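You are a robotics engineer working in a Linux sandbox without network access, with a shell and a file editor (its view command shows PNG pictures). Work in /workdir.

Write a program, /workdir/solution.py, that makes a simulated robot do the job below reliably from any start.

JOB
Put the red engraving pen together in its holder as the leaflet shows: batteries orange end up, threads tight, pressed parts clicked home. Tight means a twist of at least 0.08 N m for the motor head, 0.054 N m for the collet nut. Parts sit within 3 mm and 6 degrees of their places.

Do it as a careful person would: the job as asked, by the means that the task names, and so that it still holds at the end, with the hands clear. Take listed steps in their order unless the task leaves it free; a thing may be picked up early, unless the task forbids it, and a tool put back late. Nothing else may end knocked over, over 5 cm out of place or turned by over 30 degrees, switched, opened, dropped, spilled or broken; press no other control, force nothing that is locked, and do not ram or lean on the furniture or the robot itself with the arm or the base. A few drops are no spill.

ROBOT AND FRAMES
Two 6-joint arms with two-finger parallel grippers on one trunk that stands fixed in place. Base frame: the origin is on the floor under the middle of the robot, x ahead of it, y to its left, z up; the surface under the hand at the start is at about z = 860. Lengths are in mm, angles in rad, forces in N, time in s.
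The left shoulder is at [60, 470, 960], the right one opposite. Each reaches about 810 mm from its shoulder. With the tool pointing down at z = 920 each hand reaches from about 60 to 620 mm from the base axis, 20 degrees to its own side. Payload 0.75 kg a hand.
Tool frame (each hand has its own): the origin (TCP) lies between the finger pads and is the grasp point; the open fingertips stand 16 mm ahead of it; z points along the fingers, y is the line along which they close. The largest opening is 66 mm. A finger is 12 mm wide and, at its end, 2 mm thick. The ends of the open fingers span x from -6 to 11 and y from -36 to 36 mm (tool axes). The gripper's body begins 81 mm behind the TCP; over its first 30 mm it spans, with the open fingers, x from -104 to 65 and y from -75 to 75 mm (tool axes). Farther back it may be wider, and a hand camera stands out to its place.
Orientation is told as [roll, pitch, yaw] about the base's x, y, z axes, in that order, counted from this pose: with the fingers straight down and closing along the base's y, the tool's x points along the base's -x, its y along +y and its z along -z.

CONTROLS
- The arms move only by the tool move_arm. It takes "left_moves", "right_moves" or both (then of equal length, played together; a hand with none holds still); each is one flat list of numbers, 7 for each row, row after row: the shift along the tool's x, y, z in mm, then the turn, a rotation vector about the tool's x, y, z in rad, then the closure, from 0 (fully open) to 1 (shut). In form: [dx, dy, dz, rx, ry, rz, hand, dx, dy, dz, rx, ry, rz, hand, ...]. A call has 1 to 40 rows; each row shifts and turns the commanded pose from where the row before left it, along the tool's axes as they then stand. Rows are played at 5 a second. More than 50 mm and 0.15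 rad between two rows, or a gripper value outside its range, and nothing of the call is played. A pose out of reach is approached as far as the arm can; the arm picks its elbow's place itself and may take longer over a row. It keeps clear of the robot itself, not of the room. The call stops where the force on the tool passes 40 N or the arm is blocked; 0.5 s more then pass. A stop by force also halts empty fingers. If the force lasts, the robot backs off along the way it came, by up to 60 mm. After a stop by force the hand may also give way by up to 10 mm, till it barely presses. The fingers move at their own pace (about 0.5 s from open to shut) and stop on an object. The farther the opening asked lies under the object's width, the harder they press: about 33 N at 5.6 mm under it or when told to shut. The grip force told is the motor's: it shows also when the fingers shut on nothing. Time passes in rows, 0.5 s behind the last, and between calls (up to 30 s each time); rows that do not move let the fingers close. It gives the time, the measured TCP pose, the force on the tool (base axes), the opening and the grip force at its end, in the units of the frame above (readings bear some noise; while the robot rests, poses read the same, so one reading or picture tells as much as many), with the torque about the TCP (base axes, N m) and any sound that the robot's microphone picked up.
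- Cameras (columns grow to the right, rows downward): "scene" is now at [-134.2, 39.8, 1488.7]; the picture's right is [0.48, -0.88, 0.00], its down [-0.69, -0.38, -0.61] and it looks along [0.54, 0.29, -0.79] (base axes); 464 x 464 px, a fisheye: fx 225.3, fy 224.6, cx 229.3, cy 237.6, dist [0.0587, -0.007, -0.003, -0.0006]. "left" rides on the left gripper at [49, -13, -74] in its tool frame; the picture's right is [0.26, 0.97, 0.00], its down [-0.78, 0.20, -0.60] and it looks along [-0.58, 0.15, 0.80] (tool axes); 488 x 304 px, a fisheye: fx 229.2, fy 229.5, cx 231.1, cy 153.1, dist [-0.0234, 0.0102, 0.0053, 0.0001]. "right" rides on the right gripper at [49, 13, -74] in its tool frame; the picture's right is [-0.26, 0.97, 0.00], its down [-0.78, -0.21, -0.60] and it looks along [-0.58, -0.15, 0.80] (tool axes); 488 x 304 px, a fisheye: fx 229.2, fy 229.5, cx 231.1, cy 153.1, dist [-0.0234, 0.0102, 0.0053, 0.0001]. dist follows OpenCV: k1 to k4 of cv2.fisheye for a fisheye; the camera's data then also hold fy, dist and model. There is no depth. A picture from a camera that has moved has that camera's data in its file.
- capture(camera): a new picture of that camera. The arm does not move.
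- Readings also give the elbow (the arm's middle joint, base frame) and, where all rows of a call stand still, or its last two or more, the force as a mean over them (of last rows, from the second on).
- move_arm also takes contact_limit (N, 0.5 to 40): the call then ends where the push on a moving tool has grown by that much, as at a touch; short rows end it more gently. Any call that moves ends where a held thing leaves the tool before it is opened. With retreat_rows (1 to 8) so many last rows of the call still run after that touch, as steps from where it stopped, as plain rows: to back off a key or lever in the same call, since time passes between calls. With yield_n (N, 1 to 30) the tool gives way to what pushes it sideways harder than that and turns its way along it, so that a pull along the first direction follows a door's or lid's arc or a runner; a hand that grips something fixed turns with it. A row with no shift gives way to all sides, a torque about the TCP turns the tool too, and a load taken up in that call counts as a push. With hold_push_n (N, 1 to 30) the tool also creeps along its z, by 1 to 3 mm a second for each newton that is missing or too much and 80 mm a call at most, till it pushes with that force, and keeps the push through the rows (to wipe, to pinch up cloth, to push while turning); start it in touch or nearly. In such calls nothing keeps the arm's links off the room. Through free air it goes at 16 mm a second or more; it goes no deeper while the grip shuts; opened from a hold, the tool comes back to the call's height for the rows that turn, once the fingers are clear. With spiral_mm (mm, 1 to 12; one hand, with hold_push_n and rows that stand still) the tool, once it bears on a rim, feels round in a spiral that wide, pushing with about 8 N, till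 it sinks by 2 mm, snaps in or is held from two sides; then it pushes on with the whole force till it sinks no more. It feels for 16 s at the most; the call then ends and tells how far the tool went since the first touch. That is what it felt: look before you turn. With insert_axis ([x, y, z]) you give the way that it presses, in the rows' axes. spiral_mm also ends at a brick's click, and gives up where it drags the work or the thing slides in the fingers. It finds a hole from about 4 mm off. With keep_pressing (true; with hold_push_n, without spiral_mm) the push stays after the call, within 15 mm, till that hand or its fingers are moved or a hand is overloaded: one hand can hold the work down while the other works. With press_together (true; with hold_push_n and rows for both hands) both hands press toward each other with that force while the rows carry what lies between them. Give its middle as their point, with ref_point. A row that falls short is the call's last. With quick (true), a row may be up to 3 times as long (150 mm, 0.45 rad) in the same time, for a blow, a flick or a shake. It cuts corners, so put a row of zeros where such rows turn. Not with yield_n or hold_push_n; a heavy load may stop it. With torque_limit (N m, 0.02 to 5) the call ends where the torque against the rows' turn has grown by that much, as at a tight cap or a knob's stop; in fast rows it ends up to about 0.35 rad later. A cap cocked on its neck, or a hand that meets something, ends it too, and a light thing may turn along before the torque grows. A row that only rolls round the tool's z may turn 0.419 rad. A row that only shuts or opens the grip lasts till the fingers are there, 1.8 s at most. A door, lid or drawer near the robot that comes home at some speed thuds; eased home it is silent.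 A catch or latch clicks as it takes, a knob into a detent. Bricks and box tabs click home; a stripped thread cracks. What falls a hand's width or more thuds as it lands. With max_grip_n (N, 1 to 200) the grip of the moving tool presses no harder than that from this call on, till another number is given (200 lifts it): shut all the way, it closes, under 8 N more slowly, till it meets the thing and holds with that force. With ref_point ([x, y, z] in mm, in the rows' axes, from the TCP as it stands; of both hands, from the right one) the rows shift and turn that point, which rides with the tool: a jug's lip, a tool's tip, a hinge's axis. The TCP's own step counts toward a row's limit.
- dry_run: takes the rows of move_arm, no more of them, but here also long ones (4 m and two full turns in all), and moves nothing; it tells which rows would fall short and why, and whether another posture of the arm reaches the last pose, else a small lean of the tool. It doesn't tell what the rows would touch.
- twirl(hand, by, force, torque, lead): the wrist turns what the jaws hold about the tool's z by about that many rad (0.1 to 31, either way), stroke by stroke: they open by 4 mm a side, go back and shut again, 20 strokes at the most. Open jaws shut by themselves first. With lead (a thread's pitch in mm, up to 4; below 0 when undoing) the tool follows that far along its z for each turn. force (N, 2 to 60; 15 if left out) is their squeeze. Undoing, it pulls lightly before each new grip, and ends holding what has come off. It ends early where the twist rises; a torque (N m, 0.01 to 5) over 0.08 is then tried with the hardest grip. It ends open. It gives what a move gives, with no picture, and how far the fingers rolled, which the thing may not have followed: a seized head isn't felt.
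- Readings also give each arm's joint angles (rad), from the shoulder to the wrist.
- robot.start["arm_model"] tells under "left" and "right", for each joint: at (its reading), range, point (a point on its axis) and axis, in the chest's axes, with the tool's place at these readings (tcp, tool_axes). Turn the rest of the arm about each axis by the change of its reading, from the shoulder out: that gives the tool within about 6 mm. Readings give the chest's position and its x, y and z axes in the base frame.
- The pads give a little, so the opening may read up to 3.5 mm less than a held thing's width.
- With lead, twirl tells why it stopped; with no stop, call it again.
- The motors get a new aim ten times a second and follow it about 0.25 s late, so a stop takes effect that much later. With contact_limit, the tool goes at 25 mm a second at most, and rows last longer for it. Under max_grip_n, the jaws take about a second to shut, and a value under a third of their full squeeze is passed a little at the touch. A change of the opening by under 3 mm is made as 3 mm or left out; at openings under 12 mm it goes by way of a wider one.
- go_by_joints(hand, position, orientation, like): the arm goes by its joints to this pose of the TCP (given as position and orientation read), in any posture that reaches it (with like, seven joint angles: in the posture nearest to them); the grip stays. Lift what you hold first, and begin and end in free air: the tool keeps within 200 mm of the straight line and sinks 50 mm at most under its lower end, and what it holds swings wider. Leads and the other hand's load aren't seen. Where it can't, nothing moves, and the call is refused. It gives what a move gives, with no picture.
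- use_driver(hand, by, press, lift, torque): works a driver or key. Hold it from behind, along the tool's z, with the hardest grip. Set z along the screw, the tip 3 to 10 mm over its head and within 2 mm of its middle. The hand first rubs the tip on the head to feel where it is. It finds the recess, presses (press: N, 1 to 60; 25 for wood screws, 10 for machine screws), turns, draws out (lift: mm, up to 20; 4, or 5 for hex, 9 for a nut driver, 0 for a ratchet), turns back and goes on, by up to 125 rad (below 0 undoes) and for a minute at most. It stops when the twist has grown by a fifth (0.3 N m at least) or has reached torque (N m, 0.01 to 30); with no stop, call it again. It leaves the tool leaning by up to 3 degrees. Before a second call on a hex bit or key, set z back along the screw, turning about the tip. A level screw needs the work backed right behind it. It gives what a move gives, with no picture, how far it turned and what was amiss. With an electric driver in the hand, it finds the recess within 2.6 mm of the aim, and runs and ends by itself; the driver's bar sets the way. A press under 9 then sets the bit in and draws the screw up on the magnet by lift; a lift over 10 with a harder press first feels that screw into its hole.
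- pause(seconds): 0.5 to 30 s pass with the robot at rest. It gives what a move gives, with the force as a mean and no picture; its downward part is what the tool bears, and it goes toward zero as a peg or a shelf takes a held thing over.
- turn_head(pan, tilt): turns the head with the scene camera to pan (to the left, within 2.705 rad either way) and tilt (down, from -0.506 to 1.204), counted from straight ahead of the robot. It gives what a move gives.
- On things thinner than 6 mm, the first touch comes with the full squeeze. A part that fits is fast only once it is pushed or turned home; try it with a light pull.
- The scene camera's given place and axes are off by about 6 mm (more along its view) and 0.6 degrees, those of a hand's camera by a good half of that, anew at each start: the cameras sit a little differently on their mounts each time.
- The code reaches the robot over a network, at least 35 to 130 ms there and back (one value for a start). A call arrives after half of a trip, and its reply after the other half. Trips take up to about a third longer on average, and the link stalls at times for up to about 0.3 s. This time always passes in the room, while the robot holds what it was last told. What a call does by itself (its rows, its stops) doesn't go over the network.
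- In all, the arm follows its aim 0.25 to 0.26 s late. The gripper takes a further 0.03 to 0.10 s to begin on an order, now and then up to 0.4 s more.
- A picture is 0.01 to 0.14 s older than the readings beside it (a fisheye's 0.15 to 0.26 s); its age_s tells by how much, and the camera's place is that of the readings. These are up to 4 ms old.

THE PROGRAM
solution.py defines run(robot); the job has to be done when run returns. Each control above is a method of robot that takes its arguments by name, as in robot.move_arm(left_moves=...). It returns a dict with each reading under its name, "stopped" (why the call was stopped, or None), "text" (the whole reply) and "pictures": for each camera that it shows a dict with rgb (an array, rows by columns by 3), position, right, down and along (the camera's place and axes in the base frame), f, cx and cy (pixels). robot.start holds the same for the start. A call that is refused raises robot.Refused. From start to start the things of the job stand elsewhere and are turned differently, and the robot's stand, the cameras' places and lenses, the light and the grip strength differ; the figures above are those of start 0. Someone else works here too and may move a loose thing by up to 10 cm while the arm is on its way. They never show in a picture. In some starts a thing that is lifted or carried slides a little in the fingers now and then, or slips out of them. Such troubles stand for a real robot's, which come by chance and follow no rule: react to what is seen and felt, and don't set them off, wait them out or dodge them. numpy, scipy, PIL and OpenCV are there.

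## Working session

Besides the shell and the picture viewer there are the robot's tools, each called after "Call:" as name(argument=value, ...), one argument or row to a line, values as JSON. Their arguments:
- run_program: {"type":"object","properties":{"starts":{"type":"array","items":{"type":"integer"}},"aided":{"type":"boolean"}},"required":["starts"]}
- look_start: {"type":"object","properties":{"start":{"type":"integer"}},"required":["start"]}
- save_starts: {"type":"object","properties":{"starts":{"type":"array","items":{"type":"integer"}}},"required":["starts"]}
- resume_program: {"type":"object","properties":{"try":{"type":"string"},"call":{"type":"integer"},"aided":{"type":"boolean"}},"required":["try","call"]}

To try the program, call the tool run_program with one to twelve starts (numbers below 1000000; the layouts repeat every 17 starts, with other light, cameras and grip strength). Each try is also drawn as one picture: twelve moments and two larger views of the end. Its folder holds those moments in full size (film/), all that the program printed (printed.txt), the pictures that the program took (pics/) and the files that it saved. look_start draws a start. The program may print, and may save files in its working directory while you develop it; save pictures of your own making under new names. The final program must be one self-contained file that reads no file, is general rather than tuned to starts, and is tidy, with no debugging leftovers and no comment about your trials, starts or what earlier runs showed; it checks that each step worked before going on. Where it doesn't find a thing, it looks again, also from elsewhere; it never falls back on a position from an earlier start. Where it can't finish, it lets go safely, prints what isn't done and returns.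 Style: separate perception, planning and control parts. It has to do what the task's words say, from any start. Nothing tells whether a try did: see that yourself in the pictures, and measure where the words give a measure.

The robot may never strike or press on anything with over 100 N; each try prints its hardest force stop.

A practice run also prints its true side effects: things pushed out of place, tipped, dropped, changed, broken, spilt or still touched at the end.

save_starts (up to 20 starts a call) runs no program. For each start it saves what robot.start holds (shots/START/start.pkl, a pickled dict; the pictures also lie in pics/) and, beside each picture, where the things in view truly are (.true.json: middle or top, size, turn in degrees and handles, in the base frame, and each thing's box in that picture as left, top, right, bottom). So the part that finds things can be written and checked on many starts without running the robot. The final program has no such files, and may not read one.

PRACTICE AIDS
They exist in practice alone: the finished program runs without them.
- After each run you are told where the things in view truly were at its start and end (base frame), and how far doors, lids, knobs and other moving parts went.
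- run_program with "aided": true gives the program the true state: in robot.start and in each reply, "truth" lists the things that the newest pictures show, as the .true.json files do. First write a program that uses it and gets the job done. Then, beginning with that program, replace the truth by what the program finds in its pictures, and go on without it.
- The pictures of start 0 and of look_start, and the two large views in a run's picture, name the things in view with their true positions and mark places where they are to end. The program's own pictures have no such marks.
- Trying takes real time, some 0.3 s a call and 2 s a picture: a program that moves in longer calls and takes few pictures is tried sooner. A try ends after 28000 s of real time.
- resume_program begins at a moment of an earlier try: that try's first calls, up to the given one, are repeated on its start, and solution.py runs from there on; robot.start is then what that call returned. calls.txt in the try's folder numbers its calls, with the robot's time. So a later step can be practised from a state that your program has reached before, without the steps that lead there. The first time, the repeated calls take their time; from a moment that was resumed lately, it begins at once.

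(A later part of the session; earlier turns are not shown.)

```bash
cd /workdir && cat dev/c_see.py | head -520
```

```text
# ======================================================================================================
# Perception
# ======================================================================================================

def camera_pose(data):
    axes = np.array([data['right'], data['down'], data['along']]).T
    return pose(data['position'], Rotation.from_matrix(axes).as_matrix())


def spread(shift, turn):
    """Covariance of a twist from standard deviations in mm and degrees."""
    return np.diag(np.r_[np.ones(3) * shift, np.ones(3) * turn * DEG] ** 2)


def spread_about(frame, shift, turn):
    """The same for a twist along the axes of a frame and about its origin, as seen by what the frame lies in."""
    M = lever(-frame[:3, 3]) @ both(frame[:3, :3])
    return M @ spread(shift, turn) @ M.T


class Picture:
    """A fisheye picture.  The camera sits at `mount` on `base`, which is known within `doubt`.

    `arm` is the arm that bears the camera, and `blockers` are the other hand's solids with their poses.
    """
    RIM = 246

    def __init__(self, data, base, mount, doubt, arm=None, blockers=()):
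        self.focal, self.centre = np.array([data['f'], data['fy']]), np.array([data['cx'], data['cy']])
        self.dist = np.array(data['dist'])
        self.rgb = np.asarray(data['rgb'])
        self.image = cv2.GaussianBlur(self.rgb.astype('f4'), (0, 0), .7)
        self.base, self.mount, self.doubt, self.arm = base, mount, doubt, arm
        self.width, self.blockers = arm.width if arm else None, blockers
        self.tensors, self.wood = {}, None

    @property
    def camera(self):
        return self.base @ self.mount

    @property
    def eye(self):
        return self.camera[:3, 3]

    def stretch(self, angle):
        return 1 + np.polyval(np.r_[self.dist[::-1], 0], angle * angle)

    def project(self, points):
        p = apply(inverse(self.camera), points)
        off_axis = norm(p[..., :2]) + 1e-9
        angle = np.arctan2(off_axis, p[..., 2]).clip(0, 1.6)
        return self.centre + self.focal * p[..., :2] * (angle * self.stretch(angle) / off_axis)[..., None]

    def ray(self, pixels):
        p = (pixels - self.centre) / self.focal
        angle = radius = norm(p)
        for _ in range(8):
            angle = radius / self.stretch(angle)
        return np.concatenate([unit(p) * np.sin(angle)[..., None], np.cos(angle)[..., None]], -1) @ self.camera[:3, :3].T

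    def inside(self, pixels):
        return ((pixels > 3).all(-1) & (pixels < np.array(self.rgb.shape[1::-1]) - 4).all(-1)
                & (norm(pixels - self.centre) < self.RIM))

    def sees(self, points, bodies, hands=True):
        """Which points are in the picture, and hidden neither by the bodies nor by the hands."""
        solids = [(shape, body.pose, -.3) for body in bodies for shape in body.shapes]
        if hands and self.arm:
            solids += [(shape, T, .6) for shape, T in self.arm.gripper.solids(self.base, self.width, False)]
            solids += [(shape, T, 1.5) for shape, T in self.blockers]
        seen = self.inside(self.project(points))
        for shape, T, grow in solids:
            back = inverse(T)
            seen[seen] = ~shape.hides(apply(back, points[seen]), apply(back, self.eye), grow)
        return seen

    def trace(self, points, tangents):
        """Pixels of points on edges, the edges' normals there, and which of them are of use."""
        pixels = self.project(points)
        along = self.project(points + .1 * tangents) - pixels
        usable = self.inside(pixels) & (norm(along) * norm(points - self.eye) > .025 * self.focal[0])
        return pixels, unit(along)[..., ::-1] * [1, -1], usable

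    def sample(self, pixels, image=None):
        image = self.image if image is None else image
        flat = pixels.reshape(-1, 2).astype('f4')
        grid = np.pad(flat, ((0, 1000 - len(flat) % 1000), (0, 0))).reshape(-1, 1000, 2)
        values = cv2.remap(image, grid, None, cv2.INTER_LINEAR, borderMode=cv2.BORDER_REPLICATE)
        return values.reshape(-1, *image.shape[2:])[:len(flat)].reshape(*pixels.shape[:-1], *image.shape[2:])

    def paleness(self, pixels):
        """1 where the picture is white or light grey, -1 where it is coloured, 0 where it is dark."""
        colours = self.sample(pixels)
        low, high = colours.min(-1), colours.max(-1)
        return (high > .5 * np.quantile(self.image, .9)) * ((low > .65 * high) * 1. - (low < .5 * high))

    def shades(self, points):
        log = np.log((self.sample(self.project(points)) + 10) / (self.wood + 10))
        return np.stack([log[..., 1], log[..., 0] - log[..., 1], log[..., 2] - log[..., 1]], -1)

    def has_shade(self, points, shade):
        """Whether the points look more like that shade than like the board or the table."""
        shades = self.shades(points)
        wanted, *grounds = (norm((shades - other) / (.25, .1, .15)) for other in (shade, WOOD, YELLOW))
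        return wanted < np.min(grounds, 0).clip(None, 3)

    def tensor(self, blur):
        """The direction of the edge at each pixel, near full strength for all but faint edges."""
        if blur not in self.tensors:
            gx, gy = cv2.Sobel(self.image, cv2.CV_32F, 1, 0) / 8, cv2.Sobel(self.image, cv2.CV_32F, 0, 1) / 8
            tensor = np.dstack([(gx * gx).sum(2), (gx * gy).sum(2), (gy * gy).sum(2)])
            tensor /= (np.sqrt(tensor[..., 0] + tensor[..., 2]) + 4)[..., None] ** 2
            self.tensors[blur] = cv2.GaussianBlur(tensor, (0, 0), blur)
        return self.tensors[blur]

    def agreement(self, pixels, normals, blur):
        """Near 1 where the picture has an edge with that normal, near 0 or below elsewhere."""
        a, b = normals[..., 0], normals[..., 1]
        weights = np.stack([a * a - b * b / 2, 3 * a * b, b * b - a * a / 2], -1)
        return (self.sample(pixels, self.tensor(blur)) * weights).sum(-1)

    def find_edges(self, pixels, normals, reach):
        """How far along each normal the likeliest edge lies, and its contrast."""
        steps = np.arange(-reach - 1.5, reach + 1.6, .5)
        lines = pixels[:, None] + steps[:, None] * normals[:, None]
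        sideways = (normals[:, ::-1] * [1, -1])[:, None]
        profile = sum(self.sample(lines + k * sideways) for k in (-1, 0, 1)) / 3
        slope = norm(profile[:, 2:] - profile[:, :-2])
        before, here, after = slope[:, :-2], slope[:, 1:-1], slope[:, 2:]
        merit = ((here >= before) & (here > after)) * np.sqrt(here) * np.exp(-(steps[2:-2] / reach) ** 2)
        best = np.arange(len(pixels)), merit.argmax(1)
        fine = .25 * (before - after)[best] / (before - 2 * here + after)[best].clip(None, -1e-6)
        found = merit[best] > 0
        return np.where(found, steps[2:-2][best[1]] + fine, 0), here[best] * found

    def sensitivity(self, points, pixels, normals):
        """How many pixels each point moves along its normal for a mm along each axis."""
        return np.stack([((self.project(points + 1e-3 * e) - pixels) * normals).sum(1) for e in np.eye(3)], 1) * 1e3


class Calibration:
    """A Kalman filter for how a hand's true pose differs from what its motors tell.

    The state holds the joints' offsets, the sag of three joints, a twist of the arm's foot about the
    middle of the work, and a small twist of the hand that takes up what is left and wanders as it moves.
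    """
    PRIOR = np.r_[[.04] * 6, [.012] * 3, 13, 10, 3, .004, .004, .03, 1.5, 1.5, 1.5, .005, .005, .005]
    WANDER = spread(.9, .25)
    PIVOT = np.array([400., 0., TABLE_Z])

    def __init__(self, linkage):
        self.linkage, self.state, self.last_seen = linkage, np.zeros(len(self.PRIOR)), None
        self.cov = np.diag(self.PRIOR ** 2)

    def loads(self, q):
        T, points, axes = self.linkage.chain(q)
        return np.diag(-np.cross(axes, T[:3, 3] - 100 * T[:3, 2] - points)[:, 2] / 300)[:, [1, 2, 4]]

    def offsets(self, q):
        return self.state[:6] + self.loads(q) @ self.state[6:9]

    def frames(self):
        return nudged(np.eye(4), self.state[9:15], self.PIVOT), nudged(np.eye(4), self.state[15:])

    def true(self, q, read=None):
        """The true pose at motor angles q.  `read` is the pose that the motors tell, if finer than q."""
        foot, hand = self.frames()
        finer = np.eye(4) if read is None else inverse(self.linkage.forward(q)) @ read
        return foot @ self.linkage.forward(q + self.offsets(q)) @ finer @ hand

    def joints(self, q):
        """Where the joints truly are."""
        return apply(self.frames()[0], self.linkage.chain(q + self.offsets(q))[1])

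    def motors(self, T, near=np.zeros(6)):
        """The motor angles that truly give the pose, or None."""
        foot, hand = self.frames()
        q = self.linkage.solve(inverse(foot) @ T @ inverse(hand), near)
        return None if q is None else q - self.offsets(q)

    def jacobian(self, q):
        T, joints = self.true(q), self.linkage.jacobian(q + self.offsets(q))
        return np.hstack([joints, joints @ self.loads(q), lever(T[:3, 3] - self.PIVOT), both(T[:3, :3])])

    def doubt(self, q):
        """The covariance of the true pose, for a picture taken now."""
        moved = 1. if self.last_seen is None else min(1., .05 + 8 * np.abs(q - self.last_seen).max())
        self.cov[15:, 15:] += self.WANDER * moved
        self.last_seen = q
        J = self.jacobian(q)
        return J @ self.cov @ J.T

    def learn(self, q, correction, left):
        """Takes in that a picture moved the pose at q by this twist and left this covariance."""
        J = self.jacobian(q)
        before = J @ self.cov @ J.T
        gain = self.cov @ J.T @ np.linalg.inv(before)
        self.state = self.state + gain @ correction
        self.cov = self.cov - gain @ (before - left) @ gain.T


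class Outline:
    """The edge points of some bodies that a picture should show, with the solid bodies and the hands in the way."""

    def __init__(self, picture, bodies, solids, hands=True):
        eye, rows = picture.eye, []
        for body in bodies:
            T = body.pose
            rows += [(apply(T, points), tangents @ T[:3, :3].T, np.full(len(points), trust), np.full(len(points), body))
                     for shape in body.shapes for points, tangents, trust in shape.edges(apply(inverse(T), eye))]
        points, tangents, trust, owner = (np.concatenate(column) for column in zip(*rows))
        pixels, normals, seen = picture.trace(points, tangents)
        seen &= picture.sees(points, solids, hands)
        crowding = (norm(picture.project(points + 2.5 * tangents) - pixels) / 3).clip(0, 1)
        self.points, self.tangents, self.trust, self.owner, self.pixels, self.normals = (
            column[seen] for column in (points, tangents, trust * crowding, owner, pixels, normals))

    def thin(self, most):
        every = len(self.points) // most + 1
        vars(self).update({name: column[::every] for name, column in vars(self).items()})

    def matches(self, picture, moves, blur):
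        """How well the points lie on the picture's edges after each of these moves."""
        turns = moves[:, :3, :3].transpose(0, 2, 1)
        pixels, normals, usable = picture.trace(self.points @ turns + moves[:, None, :3, 3], self.tangents @ turns)
        return (picture.agreement(pixels, normals, blur) * usable) @ self.trust


def robust_weights(offsets, contrast, reach):
    return (contrast > 2) * (contrast / 10).clip(0, 1) / (1 + (offsets / (.3 * reach)) ** 2) / .6 ** 2


class Eyes:
    """Fits the models of the things to pictures.  `screens` only hide what lies behind them."""
    NEAR, FAR = (3, 2, 1.5, 1.5), (7, 5, 4, 3, 2, 1.5, 1.5)
    DRAWS = np.random.default_rng(0).normal(size=(600, 6)) * np.linspace(0, 2, 600)[:, None]

    def __init__(self, bodies, screens=()):
        self.bodies, self.screens = bodies, screens

    def others(self, *left_out):
        return [body for body in (*self.bodies, *self.screens) if body not in left_out]

    def outline(self, picture, wanted=None):
        return Outline(picture, wanted or self.bodies, self.others())

    def score(self, pictures, wanted=None):
        """How well the pictures show these bodies, or all, where they are thought to be: from about 0 to 0.7."""
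        total, weight = 0., 1.
        for picture in pictures:
            seen = self.outline(picture, wanted)
            offsets, contrast = picture.find_edges(seen.pixels, seen.normals, 2)
            match = picture.agreement(seen.pixels, seen.normals, .5) * np.exp(-offsets ** 2) * (contrast > 2)
            total, weight = total + match @ seen.trust, weight + seen.trust.sum()
        return total / weight

    def fit(self, pictures, loose, reaches=NEAR):
        """Moves the loose cameras and bodies until the models' edges lie on those of the pictures.

        `loose` gives for each picture or body a covariance, a body's in its own frame, and the pose about
        which that holds.  Returns the covariance of each after the fit.
        """
        size = 6 * len(loose)
        for reach in reaches:
            H, b = np.zeros((size, size)), np.zeros(size)
            frames = [mover.base if isinstance(mover, Picture) else mover.pose for mover in loose]
            for picture in pictures:
                seen = self.outline(picture)
                offsets, contrast = picture.find_edges(seen.pixels, seen.normals, reach)
                pull = picture.sensitivity(seen.points, seen.pixels, seen.normals)
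                J = np.hstack([np.hstack([pull, np.cross(seen.points - T[:3, 3], pull)])
                               * (self.carried(seen.owner, mover) - (mover is picture))[:, None]
                               for mover, T in zip(loose, frames)])
                weighted = J.T * seen.trust * robust_weights(offsets, contrast, reach)
                H, b = H + weighted @ J, b + weighted @ offsets
            for k, (T, (mover, (cov, home))) in enumerate(zip(frames, loose.items())):
                if isinstance(mover, Body):
                    home = T @ inverse(mover.place) @ home
                    cov = both(home[:3, :3]) @ cov @ both(home[:3, :3]).T
                block, information = slice(6 * k, 6 * k + 6), np.linalg.inv(cov)
                H[block, block] += information
                b[block] += information @ twist_between(T, home)
            for mover, T, step in zip(loose, frames, np.linalg.solve(H, b).reshape(-1, 6)):
                if isinstance(mover, Body):
                    mover.place = mover.place @ inverse(T) @ nudged(T, step)
                else:
                    self.move_camera(mover, nudged(T, step))
        cov = np.linalg.inv(H)
        return {mover: cov[6 * k:6 * k + 6, 6 * k:6 * k + 6] for k, mover in enumerate(loose)}

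    def refine(self, pictures, body, cov):
        """Searches for the body within the covariance and fits it, with the cameras where they are."""
        loose = {body: (cov, body.place)}
        self.search(pictures, body, cov, 2.)
        self.fit(pictures, loose, (4, *self.NEAR))

    def carried(self, owners, mover):
        """1 for each edge point that moves with this body, or with the hand of this picture."""
        carrier = mover.arm if isinstance(mover, Picture) else mover
        riders = {body for body in self.bodies if carrier is not None and body.rides_on(carrier)}
        return np.array([owner in riders for owner in owners], float)

    @staticmethod
    def move_camera(picture, base):
        picture.base = base
        if picture.arm and picture.arm.latest is picture:
            picture.arm.pose = base

    def aim_camera(self, picture, widen=1.):
        """Finds the camera's pose within its doubt, from the things that it doesn't carry.  Returns score and covariance."""
        prior, eye = picture.base, picture.eye
        seen = self.outline(picture, [body for body in self.bodies if not body.rides_on(picture.arm)])
        if len(seen.points) < 30:
            return 0., picture.doubt
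        seen.thin(160)
        middle = np.average(seen.points, 0, seen.trust)
        moves = np.array([prior @ inverse(nudged(prior, twist))
                          for twist in self.DRAWS @ np.linalg.cholesky(picture.doubt).T * widen])
        strays, pixel = np.array([apply(move, middle) for move in moves]) - eye, picture.project(middle)
        span = np.clip(2.5 * (picture.project(eye + strays) - pixel).std(0).max(), 6, 80)

        def pinned(at, chosen):
            """The chosen moves of the scene, turned about the eye so that its middle shows at that pixel."""
            ray = picture.ray(at)
            return np.array([nudged(move, np.r_[0, 0, 0, swing(stray, ray)], eye)
                             for move, stray in zip(moves[chosen], strays[chosen])])

        blur, peaks = max(2., span // 20), []
        shifts = level_grid((0, 0, 0), span, span, blur)[:, :2]
        for move in pinned(pixel, slice(0, 450, int(700 / span))):
            pixels, normals, _ = picture.trace(apply(move, seen.points), seen.tangents @ move[:3, :3].T)
            scores = picture.agreement(pixels + shifts[:, None], normals, blur) @ seen.trust
            peaks.append((scores.max(), pixel + shifts[scores.argmax()]))
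        starts = []
        for _, at in sorted(peaks, key=lambda peak: -peak[0])[:1 + int(span // 25)]:
            options = pinned(at, slice(None))
            scores = seen.matches(picture, options, blur) - .1 * (self.DRAWS ** 2).sum(1)
            starts += [inverse(move) @ prior for move in options[np.argsort(-scores)[:1 + int(span > 12)]]]
        results = []
        for start in starts:
            self.move_camera(picture, start)
            cov = self.fit([picture], {picture: (picture.doubt, prior)}, self.FAR)[picture]
            results.append((self.score([picture]), picture.base, cov))
        score, base, cov = max(results, key=lambda result: result[0])
        self.move_camera(picture, base)
        return score, cov

    def search(self, pictures, body, cov, blur=1.2):
        """Moves the body to the pose that suits the pictures best, among poses spread as the covariance says."""
        twists = self.DRAWS @ np.linalg.cholesky(cov).T
        T, riders = body.pose, [other for other in self.bodies if other.rides_on(body)]
        moves = np.array([T @ nudged(np.eye(4), twist) for twist in twists]) @ inverse(T)
        scores = sum(self.outline(picture, riders).matches(picture, moves, blur) for picture in pictures)
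        body.place = body.place @ nudged(np.eye(4), twists[np.argmax(scores - .1 * (self.DRAWS ** 2).sum(1))])

    def follow_slide(self, pictures, part):
        """Moves a held part along its length to where the most of its outline shows."""
        shifts = np.arange(-15, 15.1)
        scores = -.1 * abs(shifts)
        for picture in pictures:
            seen = Outline(picture, [part], [part], hands=False)
            points = seen.points + shifts[:, None, None] * part.pose[:3, 2]
            pixels, normals, usable = picture.trace(points, seen.tangents)
            usable &= picture.sees(points.reshape(-1, 3), self.others(part)).reshape(usable.shape)
            scores += ((picture.agreement(pixels, normals, 1.2) - .25) * usable) @ seen.trust
        part.place = part.place @ pose(UP * shifts[scores.argmax()])

    def scan(self, pictures, wanted, attitudes, spots, cell, blur=1.2):
        """Tries the first of the wanted bodies, which bears the rest, in each attitude at each spot.

        Returns the best score and pose for each cell of spots, the best cell first.
        """
        cells, found = np.unique((spots - spots.min(0, initial=1e4)) // cell, axis=0, return_inverse=True)[1].ravel(), []
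        others = self.others(*wanted)
        for here in (spots[cells == k] for k in set(cells)):
            middle, options = here.mean(0), []
            useful = sorted((picture for picture in pictures if picture.sees(here + 8 * UP, others).mean() > .5),
                            key=lambda picture: norm(picture.eye - middle))[:3]
            shifts = [picture.project(here) - picture.project(middle) for picture in useful]
            for attitude in attitudes if useful else ():
                wanted[0].put(shifted(attitude, middle), None)
                outlines = [Outline(picture, wanted, wanted, hands=False) for picture in useful]
                scores = sum(picture.agreement(seen.pixels + shift[:, None], seen.normals, blur) @ seen.trust
                             for picture, seen, shift in zip(useful, outlines, shifts))
                scores = scores / (sum(seen.trust.sum() for seen in outlines) + 5)
                options.append((scores.max(), shifted(attitude, here[scores.argmax()])))
            found += sorted(options, key=lambda option: -option[0])[:1]
        return sorted(found, key=lambda option: -option[0])


class Finder:
    """Finds a part that stands or lies somewhere on the board or the table."""

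    def __init__(self, eyes, board):
        self.eyes, self.board = eyes, board

    def balance(self, picture):
        """Takes the board's colour in the picture as the measure for shades."""
        points = apply(self.board.pose, level_grid((0, 0, BOARD_TOP + .5), 80, 170, 10))
        seen = picture.sees(points, self.eyes.others())
        picture.wood = np.median(picture.sample(picture.project(points[seen] if seen.any() else points)), 0)

    def grounded(self, spots):
        """The spots, set on whatever flat top lies there."""
        heights = np.full(len(spots), TABLE_Z)
        for body in self.eyes.bodies:
            local = apply(inverse(body.pose), spots)[:, :2]
            for box in body.shapes[:2] if not isinstance(body, Part) else ():
                over = ((local > box.low[:2]) & (local < box.high[:2])).all(1)
                heights[over] = heights[over].clip(body.point(box.high[2])[2])
        return np.c_[spots[:, :2], heights]

    def likeness(self, views, part, middles, axis):
        """How much more the views show the part's shades on it than around it, were its middle at these points."""
        total = count = 0
        for picture, seen in views:
            sight = unit(middles - picture.eye)[:, None]
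            aside, on, around = unit(np.cross(axis, sight)), [], []
            for height, shade in part.shades.items():
                centres = (middles + axis * (height - part.length / 2))[:, None]
                on.append(picture.has_shade(centres + aside * part.radius * [[-.5], [0], [.5]], shade))
                around.append(picture.has_shade(centres + aside * (part.radius + 5) * [[-1], [1]], shade))
            reach = part.length / 2 * norm(np.cross(axis, sight)) + part.radius * abs(sight @ axis) + 6
            around.append(picture.has_shade(middles[:, None] + np.cross(sight, aside) * reach[:, None] * [[-1], [1]], part.shade))
            total = total + seen * (np.hstack(on).mean(1) - 1.5 * np.hstack(around).mean(1))
            count = count + seen
        return total / (count + .7)

    def views(self, pictures, part, middles):
        return [(picture, picture.sees(middles, self.eyes.others(part))) for picture in pictures]

    def candidates(self, pictures, part, spots):
        """The few poses at these spots that suit the part's shades best."""
        others, found = [body for body in self.eyes.bodies if body is not part], []
        for height, attitudes in part.stances():
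            middles = spots + UP * height
            views = self.views(pictures, part, middles)
            votes = sum(seen * (picture.has_shade(middles, part.shade) - .5) for picture, seen in views)
            keep = (votes > 0) & (np.min([body.distance(middles) for body in others], 0) > .4 * min(height, part.radius))
            views = [(picture, seen[keep]) for picture, seen in views]
            scores = np.max([self.likeness(views, part, middles[keep], T[:3, 2]) for T in attitudes[::2]], 0)
            likely = spots[keep][scores > scores.max(initial=.6) - .4]
            found += [(self.merit(pictures, part, T, edges), T) for edges, T in self.eyes.scan(pictures, [part], attitudes, likely, 20)]
        return [T for _, T in sorted(found, key=lambda option: -option[0])[:5]]

    def merit(self, pictures, part, T, edges):
        middle = apply(T, [UP * part.length / 2])
        return (edges + .1) * self.likeness(self.views(pictures, part, middle), part, middle, T[:3, 2])[0]

    @staticmethod
    def doubt(part):
        return spread_about(pose(UP * part.length / 2, part.pose[:3, :3].T), (2, 2, 1.5), (3, 3, 8))

    def find(self, pictures, part, spots):
        """Puts the part where the pictures show it best, among these spots.  Returns how well they do."""
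        results = [(0., part.pose)]
        for start in self.candidates(pictures, part, self.grounded(spots)):
            part.put(start, None)
            views = self.views(pictures, part, part.middle[None])
            useful = sorted((picture for picture, seen in views if seen[0]), key=lambda picture: norm(picture.eye - start[:3, 3]))[:4]
            self.eyes.refine(useful, part, self.doubt(part))
            results.append((self.merit(pictures, part, part.pose, self.eyes.score(useful, [part])), part.pose))
        score, part.place = max(results, key=lambda result: result[0])
        return score

    @staticmethod
    def upright(picture, part):
        """From -1 to 1: how much the picture favours the way round that a clear part is thought to be.

        More of the ground's colour comes through the far end if that is open than if it is shut.
        """
        sight = unit(part.middle - picture.eye)
        sign = np.sign(sight @ part.pose[:3, 2])
        axis = part.pose[:3, 2] * sign
        end, aside = part.middle + axis * (part.length / 2 - .7), unit(np.cross(axis, sight))
        slant, angles = unit(end - picture.eye) @ axis, np.arange(16) * np.pi / 8
        ring = np.outer(np.cos(angles), aside) + np.outer(np.sin(angles), np.cross(aside, axis) * -1)
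        disc = np.vstack([ring * 2, ring * 4.5])
        oval, tube, ground = (picture.sample(picture.project(points)) @ [1, 0, -1] for points in (
            end + disc, end + .7 * disc - axis * min(22, 7 + 8 * np.tan(np.arcsin(slant))), end + 2 * axis + 14 * ring[:9]))
        oval, ground = np.median(oval) - np.median(tube), ground - np.median(tube)
        shut = ((.2 - oval / ground.clip(1)) / .1).clip(-1, 1) * (ground > 30)
        return sign * shut.mean() * np.clip((slant - .4) / .2, 0, 1)

    def orient(self, pictures, part):
        """Turns a clear part's model the way round that the pictures show."""
        if sum(self.upright(picture, part) for picture in pictures) < 0:
            part.place = part.reversed(part.place)
        self.eyes.refine(pictures, part, self.doubt(part) / 4)


def locate_camera_on_hand(picture):
    """The camera's true pose in the tool frame, from the outlines of the open fingers, and the share of them found."""
    rows = [(apply(jaw, start + np.subtract(end, start) * ((np.arange(n) + 1) / (n + 1))[:, None]),
             np.tile(jaw[:3, :3] @ unit(np.subtract(end, start)), (n, 1)), np.full(n, least))
            for jaw in Gripper.jaws(picture.width) for start, end, n, least in Gripper.OUTLINE]
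    points, tangents, least = (np.concatenate(column) for column in zip(*rows))
    picture, given = copy.copy(picture), picture.mount
    picture.base = np.eye(4)
    shifts = np.array(list(itertools.product(np.arange(-11, 11.1), np.arange(-7, 7.1), np.arange(-13, 13.1))))
    pixels, normals, usable = picture.trace(points - shifts[:, None], tangents)
    picture.mount = shifted(given, shifts[(picture.agreement(pixels, normals, 1.5) * usable).sum(1).argmax()])
    information = np.linalg.inv(spread(5, .25))
    for reach in Eyes.FAR[2:]:
        pixels, normals, usable = picture.trace(points, tangents)
        offsets, contrast = picture.find_edges(pixels, normals, reach)
        pull = picture.sensitivity(points, pixels, normals)
        J = -np.hstack([pull, np.cross(points - picture.eye, pull)])
        weighted = J.T * usable * (contrast > least) / (1 + (offsets / (.25 * reach)) ** 2) / .5 ** 2
        step = np.linalg.solve(information + weighted @ J,
                               information @ twist_between(picture.mount, given) + weighted @ offsets)
        picture.mount = nudged(picture.mount, step)
    return picture.mount, ((contrast > least) & (np.abs(offsets) < .7))[usable & (least > 2)].mean()


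def level_grid(centre, half_x, half_y, pitch):
    """Spots on a level rectangle."""
    x, y = np.meshgrid(np.arange(-half_x, half_x + .1, pitch), np.arange(-half_y, half_y + .1, pitch))
    return np.c_[x.ravel(), y.ravel(), 0 * x.ravel()] + centre
```

```bash
cd /workdir && sed -n 520,560p dev/c_see.py; cat dev/d_plan.py
```

```text
def settle_on_table(picture, bodies, candidates):
    """Fits the first of the bodies from each candidate pose and leaves it at the best.  Returns the score there."""
    eyes, results = Eyes(bodies), [(0., bodies[0].place)]
    for _, bodies[0].place in candidates[:5]:
        eyes.fit([picture], {bodies[0]: (spread((10, 10, .01), (.01, .01, 5)), bodies[0].place)}, (2, 1.5, 1.5))
        results.append((eyes.score([picture]), bodies[0].place))
    score, bodies[0].place = max(results, key=lambda result: result[0])
    return score


def find_board(picture, board, holder):
    """Finds the parts board in a picture from the head, by its edges around the dark holder."""
    spots = level_grid((430, 0, TABLE_Z), 230, 350, 4)
    ring = np.array([rot_z(a)[:, 0] for a in np.arange(12) * np.pi / 6])
    inner, outer = (picture.sample(picture.project(spots[:, None] + ring * r + UP * 20)).max(-1) for r in (28, 72))
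    spots = spots[np.median(inner, 1) < .6 * np.quantile(outer, .3, axis=1)]
    attitudes = [pose(R=rot_z(yaw * DEG)) @ pose(-holder.place[:3, 3] * [1, 1, 0]) for yaw in range(-180, 180, 5)]
    candidates = Eyes([]).scan([picture], [board, holder], attitudes, spots, 80, 1.)
    return settle_on_table(picture, [board, holder], candidates)


def find_leaflet(picture, leaflet):
    """Finds the leaflet, which faces the robot: a white printed sheet with the coloured table before and beside it."""
    spots = level_grid((430, 0, TABLE_Z), 230, 700, 5)
    foot, top = LEAFLET[0].corners[[0, 2]] * [1, 0, 1]
    sheet = np.vstack([level_grid(point, 0, 180, 60) for point in np.linspace(foot, top, 12)[1::2]])
    table = np.vstack([level_grid(foot - (15, 0, 0), 0, 180, 60), level_grid(foot + (15, 230, 0), 15, 0, 15)])
    sheet, table = (picture.project(spots[:, None] + points) for points in (sheet, table))
    printed = picture.sample(sheet, picture.tensor(3.))[..., ::2].sum(-1) > .15
    merit = (printed * picture.paleness(sheet).clip(0) + 2 * picture.paleness(sheet).clip(None, 0)).mean(1)
    merit -= .5 * picture.paleness(table).mean(1)
    attitudes = [pose(R=rot_z(yaw * DEG)) for yaw in np.arange(-30, 31, 2.5)]
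    candidates = Eyes([]).scan([picture], [leaflet], attitudes, spots[merit >= merit.max() - .25], 30, 1.)
    return settle_on_table(picture, [leaflet], candidates)



# ======================================================================================================
# Planning
# ======================================================================================================

GRIP_POINT = np.array([3., 0., 13.])
FULL_WIDTH, FULL_SQUEEZE = 66., 200.


class Step(NamedTuple):
    """One step of the leaflet.  The heights are those of the part's foot over the foot of its base."""
    part: str
    base: str
    fastening: str
    top: float          # height at which the part passes over everything
    mouths: list        # heights at which it must be true within the play
    rest: float         # height at which it comes to rest or is let go
    seat: float         # height at which it ends
    play: float
    grip: float         # where it is held, over its foot
    opening: float
    width: float        # what the fingers read when they hold it
    squeeze: float = FULL_SQUEEZE


STEPS = [Step('barrel', 'holder', 'slide', 42, [42], 12, 12, .35, 55, 44, 20.6),
         Step('first battery', 'barrel', 'drop', 96, [96], 69, 4, .5, 36, 26, 9.1, 15),
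         Step('second battery', 'barrel', 'drop', 96, [96], 69, 48, .5, 36, 26, 9.1, 15),
         Step('motor head', 'barrel', 'thread', 96, [96], 91.4, 86.4, .4, 32, 34, 17.5),
         Step('sleeve', 'motor head', 'slide', 66, [43], 16, 16, .4, 16, 40, 22, 1),
         Step('nose ring', 'motor head', 'snap', 66, [66], 45.6, 44, .35, 6.2, 40, 24.1),
         Step('burr', 'motor head', 'snap', 66, [66], 55.6, 54.7, .3, 27, 20, 1.),
         Step('collet nut', 'motor head', 'thread', 93.6, [93.6, 66], 55.6, 53.3, .4, 8, 28, 12.5),
         Step('cap', 'motor head', 'snap', 93.6, [93.6], 54.2, 52.7, .6, 28, 38, 18.5)]


def hand_at(point, R):
    """The tool pose with these axes that has the point between its fingertips."""
    return pose(point - R @ GRIP_POINT, R)


def hand_around(point, R):
    """The same with the fingers reaching farther past an upright axis, so that they cannot roll off what they turn."""
    return hand_at(point + 2.5 * unit(R[:, 2] * [1, 1, 0]), R)


class Planner:
    """Finds postures and paths that are in reach and keep clear of the things and of the other arm."""
    LINK_RADIUS = 42.
    TRAVEL_MARGIN = 16.
    CLUTTER = 40.

    def __init__(self, bodies, obstacles):
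        self.bodies, self.obstacles = bodies, obstacles

    @staticmethod
    def link_points(arm, q):
        shoulder, _, elbow, wrist = arm.calibration.joints(q)[:4]
        return np.vstack([np.linspace(shoulder, elbow, 8)[3:], np.linspace(elbow, wrist, 11)[1:]])

    def skin(self, arm, q, width):
        """Points over the arm and its load, the room that each needs, and how many lie on fingers and load."""
        T = arm.calibration.true(q)
        fine = [arm.gripper.fingers_skin(width)] + [apply(b.place, b.skin) for b in self.bodies if b.carrier is arm]
        fine, frame, links = apply(T, np.vstack(fine)), apply(T, arm.gripper.frame_skin), self.link_points(arm, q)
        room = np.repeat([0, 4, self.LINK_RADIUS], [len(fine), len(frame), len(links)])
        return np.vstack([fine, frame, links]), room, len(fine)

    def gap_to_things(self, arm, q, width, touching=()):
        """The least gap from the arm at q to the things.  Its fingers and load may meet those in `touching`."""
        points, room, fine = self.skin(arm, q, width)
        gaps = [(points[:, 2] - room).min() - TABLE_Z]
        for body in self.bodies + self.obstacles:
            if body.carrier not in (arm, arm.partner):
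                first = fine * (body in touching)
                gaps.append((body.distance(points[first:]) - room[first:]).min())
        return min(gaps)

    def gap_to_partner(self, arm, q, width, postures=()):
        """The least gap from the arm at q to the other arm, as that stands and in these postures."""
        (points, room, _), partner, gaps = self.skin(arm, q, width), arm.partner, []
        for posture in [partner.q, *postures]:
            T = partner.calibration.true(posture)
            solids = partner.gripper.solids(T, partner.width)
            solids += [(shape, T @ b.place) for b in self.bodies if b.carrier is partner for shape in b.shapes]
            links = norm(points[:, None] - self.link_points(partner, posture)).min(1) - self.LINK_RADIUS - 5
            gaps += [links] + [shape.distance(apply(inverse(frame), points)) - 12 for shape, frame in solids]
        return (np.min(gaps, 0) - room).min()

    def clearance(self, arm, q):
        return min(self.gap_to_things(arm, q, arm.width), self.gap_to_partner(arm, q, arm.width))

    @staticmethod
    def posture(arm, T, near=np.zeros(6), slack=20.):
        """Motor angles for a pose that leave the arm some reach to spare, or None."""
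        q = arm.calibration.motors(T, near)
        return None if q is None or arm.linkage.slack(arm.linkage.forward(q)) < slack else q

    @staticmethod
    def strain(arm, q):
        """How awkward a posture is for fine moves: stretched out, or with the wrist straight or twisted."""
        slack = arm.linkage.slack(arm.linkage.forward(q))
        return 12 / slack + 4 * max(0, .45 - abs(q[4])) + .25 * q[3] ** 2 + max(0, abs(q[5]) - 2.6) * 3

    def fine_postures(self, arm, poses):
        """Motor angles for poses that follow each other, all fit for fine moves, or None."""
        found = [np.zeros(6)]
        for T in poses:
            q = self.posture(arm, T, found[-1], 12)
            if q is None or abs(q[4]) < .3 or (len(found) > 1 and np.abs(q - found[-1]).max() > 1):
                return None
            found.append(q)
        return found[1:]

    def shaft(self, arm, T, height):
        """The cost of working straight up and down over a pose, and the postures at both ends, or None."""
        postures = self.fine_postures(arm, [T, shifted(T, UP * height)])
        return postures and (max(self.strain(arm, q) for q in postures), postures)

    def leg_is_clear(self, arm, start, end, margin):
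        reach = np.abs(end - start) @ [600, 550, 450, 180, 230, 110] + 1e-6
        done = 0.
        while done < 1:
            gap = self.clearance(arm, start + (end - start) * done)
            if gap < margin:
                return False
            done += max(gap - margin, 10) / reach
        return True

    def detours(self, arm, q):
        """Postures above this one and drawn back from it."""
        T = arm.calibration.true(q)
        back = unit((arm.linkage.shoulder - T[:3, 3]) * [1, 1, 0])
        shifts = [UP * rise + away for rise in (0, 40, 90, 160, 240)
                  for away in (0, 70 * back, 160 * back, np.array([-110, 0, 0]))]
        found = [self.posture(arm, shifted(T, shift), q) for shift in shifts[1:]]
        return [via for via in found if via is not None and self.clearance(arm, via) > self.TRAVEL_MARGIN]

    def route(self, arm, goal):
        """Postures to go through on the way to the goal, the goal last."""
        start, checked = arm.q, {}
        leaving, arriving = (min(self.TRAVEL_MARGIN, self.clearance(arm, q) - 2) for q in (start, goal))
        if arriving < -3:
            raise Trouble(f'the {arm.side} arm has no room where it is to go')
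        if self.leg_is_clear(arm, start, goal, max(min(leaving, arriving), 8)):
            return [goal]

        def clear(a, b):
            if (id(a), id(b)) not in checked:
                margin = min(leaving if a is start else self.TRAVEL_MARGIN, arriving if b is goal else self.TRAVEL_MARGIN)
                checked[id(a), id(b)] = self.leg_is_clear(arm, a, b, margin)
            return checked[id(a), id(b)]

        first, last = self.detours(arm, start), self.detours(arm, goal)
        paths = [[start, via, goal] for via in first + last] + [[start, a, b, goal] for a in first for b in last]
        paths.sort(key=lambda path: norm(np.diff(path, axis=0) * [1, 1, .8, .3, .4, .2]).sum() + .1 * len(path))
        for path in paths:
            if clear(*path[:2]) and clear(*path[-2:]) and clear(*path[1:3]):
                return path[1:]
        raise Trouble(f'the {arm.side} arm has no clear way')

    @staticmethod
    def cheapest(options, gap_of, wanted, least, complaint, kind=Trouble):
        """Of (cost, choice) pairs the best, where a gap that falls short of the wanted one costs too."""
        best, lowest = None, np.inf
        for cost, choice in sorted(options, key=lambda option: option[0]):
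            if cost >= lowest:
                break
            gap = gap_of(choice)
            cost += 2 * max(0, 1 - (gap - least) / (wanted - least)) ** 2
            if gap >= least and cost < lowest:
                best, lowest = choice, cost
        if best is None:
            raise kind(complaint)
        return best

    def viewpoint(self, arm, target, turn, tilt, distance, postures=()):
        """A posture from which the hand's camera sees the target, as nearly as asked as there is room.

        `turn` counts in degrees from the arm's own direction; `postures` are those that the other arm will take.
        """
        options, toward, partner = [], heading(target - arm.linkage.shoulder), arm.partner
        for aside, lean, away in itertools.product(range(-80, 81, 10), range(5, 66, 10), (135, 165, 190, 220, 260, 300)):
            R = leaning(toward + aside * DEG, lean * DEG)
            q = self.posture(arm, pose(target - R @ (arm.mount[:3, 3] + arm.mount[:3, 2] * away), R))
            if q is not None:
                cost = abs(aside - turn) / 50 + abs(lean - tilt) / 60 + 2 * abs(np.log(away / distance))
                options.append((cost + .2 * self.strain(arm, q), q))

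        def gap_of(q):
            T = arm.calibration.true(q)
            sight = np.linspace(target, apply(T, arm.mount[:3, 3]), 20)[2:]
            if min(body.distance(sight).min() for body in self.obstacles) < 12 or T[2, 3] < TABLE_Z + self.CLUTTER + 20:
                return -1
            gap = self.gap_to_things(arm, q, FULL_WIDTH)
            return min(gap, self.gap_to_partner(arm, q, FULL_WIDTH, postures)) if postures and gap > 12 else gap

        return self.cheapest(options, gap_of, 25, 12, f'the {arm.side} hand has nowhere to look from')

    def grips(self, arm, part, held):
        """The ways to take the part with the tool at `held` in its frame, or in a frame that it looks the same in.

        Gives for each the cost, that frame in the part's own, and the postures.
        """
        for frame in part.symmetries():
            T = part.pose @ frame @ held
            shaft = abs(T[2, 1]) < .3 and T[2, 2] < -.3 and self.shaft(arm, T, 50)
            if shaft:
                aside = (1 - T[:2, 2] @ unit(T[:2, 3] - arm.linkage.shoulder[:2]) / norm(T[:2, 2])) * norm(T[:2, 2])
                yield shaft[0] + 3 * abs(T[2, 1]) + .4 * aside, frame, shaft[1]

    def seats(self, arm, base, part, step, held):
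        """The ways to bring the part that is held so to its base: the cost, its turn there and the postures of each."""
        for turn in part.turns:
            T = base.pose @ pose(UP * step.rest, rot_z(turn)) @ held
            aside = abs(wrap(heading(T[:3, 2]) - heading(T[:3, 3] - arm.linkage.shoulder)))
            shaft = aside < 1.7 and self.shaft(arm, T, step.top - step.rest + 25)
            if shaft:
                yield shaft[0] + aside ** 2, turn, shaft[1]

    def grasp(self, arms, part, step, base, shunned):
        """The best arm for the part, the frame in which it is to be taken, and the tool's pose in that frame.

        With a base, the grip must also serve to put the part on it.  Grips like the shunned ones cost more.
        """
        options = []
        for arm, flip, tilt in itertools.product(arms, (0, np.pi), range(25, 96 if base else 156, 10)):
            held = hand_at(UP * step.grip, leaning(0, tilt * DEG) @ rot_z(flip))
            seats = sorted(self.seats(arm, base, part, step, held), key=lambda seat: seat[0]) if base else [(0, 0, [])]
            for (cost, _, placing), (more, frame, picking) in itertools.product(seats[:1], self.grips(arm, part, held)):
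                cost += more + abs(min(tilt, 180 - tilt) - 45) / 40 + flip / 3
                cost += sum(np.exp(-norm(rotvec((part.pose @ frame @ held)[:3, :3] @ R.T)) ** 2 / .3)
                            for who, R in shunned if who is arm)
                options.append((cost, (arm, frame, held, picking, placing)))

        def gap_of(choice):
            arm, *_, picking, placing = choice
            return min([self.gap_to_things(arm, q, step.opening, [part]) for q in picking]
                       + [self.gap_to_things(arm, q, step.opening, self.bodies) for q in placing])

        return self.cheapest(options, gap_of, 8, -.5, f'no hand can take the {part.name} where it is')[:3]

    def seating(self, arm, part, step, base):
        """The best turn of the held part on its base, and the arm's postures at the foot and the top of its way."""
        options = [(cost, choice) for cost, *choice in self.seats(arm, base, part, step, inverse(part.place))]
        return self.cheapest(options, lambda choice: self.gap_to_things(arm, choice[1][0], arm.width, self.bodies),
                             8, -.5, f'the {part.name} is held so that it cannot be put on', BadGrip)

    def resting_place(self, arm, part, board):
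        """Where on the board the held part is best put down, so that it can be taken well from there."""
        held, options = inverse(part.place), []
        spin = pose(R=rot_z(-heading(held[:3, 2])))
        for spot, (height, attitudes) in itertools.product(level_grid((0, 0, BOARD_TOP), 70, 160, 20), part.stances(True)):
            for attitude in attitudes:
                T = shifted(attitude, apply(board.pose, spot)) @ spin
                shaft = (T @ held)[2, 2] < -.3 and self.shaft(arm, T @ held, 50)
                if shaft:
                    facing = max(-T[:2, 2] @ unit(T[:2, 3] - a.linkage.shoulder[:2]) for a in (arm, arm.partner))
                    options.append((shaft[0] - max(2 * facing, 2.5 * T[2, 2]) + norm(spot[:2]) / 200, (T, shaft[1])))

        def gap_of(choice):
            T, postures = choice
            around = min(b.distance(apply(T, part.skin) + 12 * UP).min() for b in self.bodies if b is not part)
            return min([around - 10] + [self.gap_to_things(arm, q, arm.width + 16, [board]) for q in postures])

        return self.cheapest(options, gap_of, 15, 1, f'there is nowhere to put the {part.name} down')[0]

    def strokes(self, arms, part, step):
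        """The best arm to turn the part with, and its tool's axes at the beginning of a stroke and the sweep."""
        point, options = part.point(step.grip), []
        for arm, tilt, sweep, middle in itertools.product(arms, (35, 45, 55, 65), (100, 75), range(-60, 61, 10)):
            azimuths = heading(point - arm.linkage.shoulder) + (middle + np.linspace(.5, -.5, 9) * sweep) * DEG
            poses = [hand_around(point, leaning(azimuth, tilt * DEG)) for azimuth in azimuths]
            postures = self.fine_postures(arm, [shifted(poses[0], UP * 60)] + poses + [shifted(poses[-1], UP * 60)])
            if postures:
                cost = np.mean([self.strain(arm, q) for q in postures]) + abs(tilt - 45) / 40 + (100 - sweep) / 20
                options.append((cost, (arm, poses[0][:3, :3], sweep * DEG, postures)))

        def gap_of(choice):
            return min(self.gap_to_things(choice[0], q, step.opening, self.bodies) for q in choice[-1])

        return self.cheapest(options, gap_of, 20, 4, f'no hand can turn the {part.name}')[:3]

    def parking(self, arm):
        """A posture that leaves the work to the other arm."""
        options = []
        for waist, radius, height in itertools.product((15, 30, 45, 60, 75), (230, 300), (1080, 1140, 1200)):
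            azimuth = arm.linkage.mirror * waist * DEG
            point = arm.linkage.shoulder * [1, 1, 0] + rot_z(azimuth) @ [radius, 0, height]
            q = self.posture(arm, pose(point, leaning(azimuth, 15 * DEG)))
            if q is not None:
                options.append((abs(waist - 45) / 60 + (height - 1080) / 200 + (radius - 230) / 300, q))
        return self.cheapest(options, lambda q: self.gap_to_things(arm, q, FULL_WIDTH), 45, 15,
                             f'the {arm.side} arm has nowhere to wait')
```

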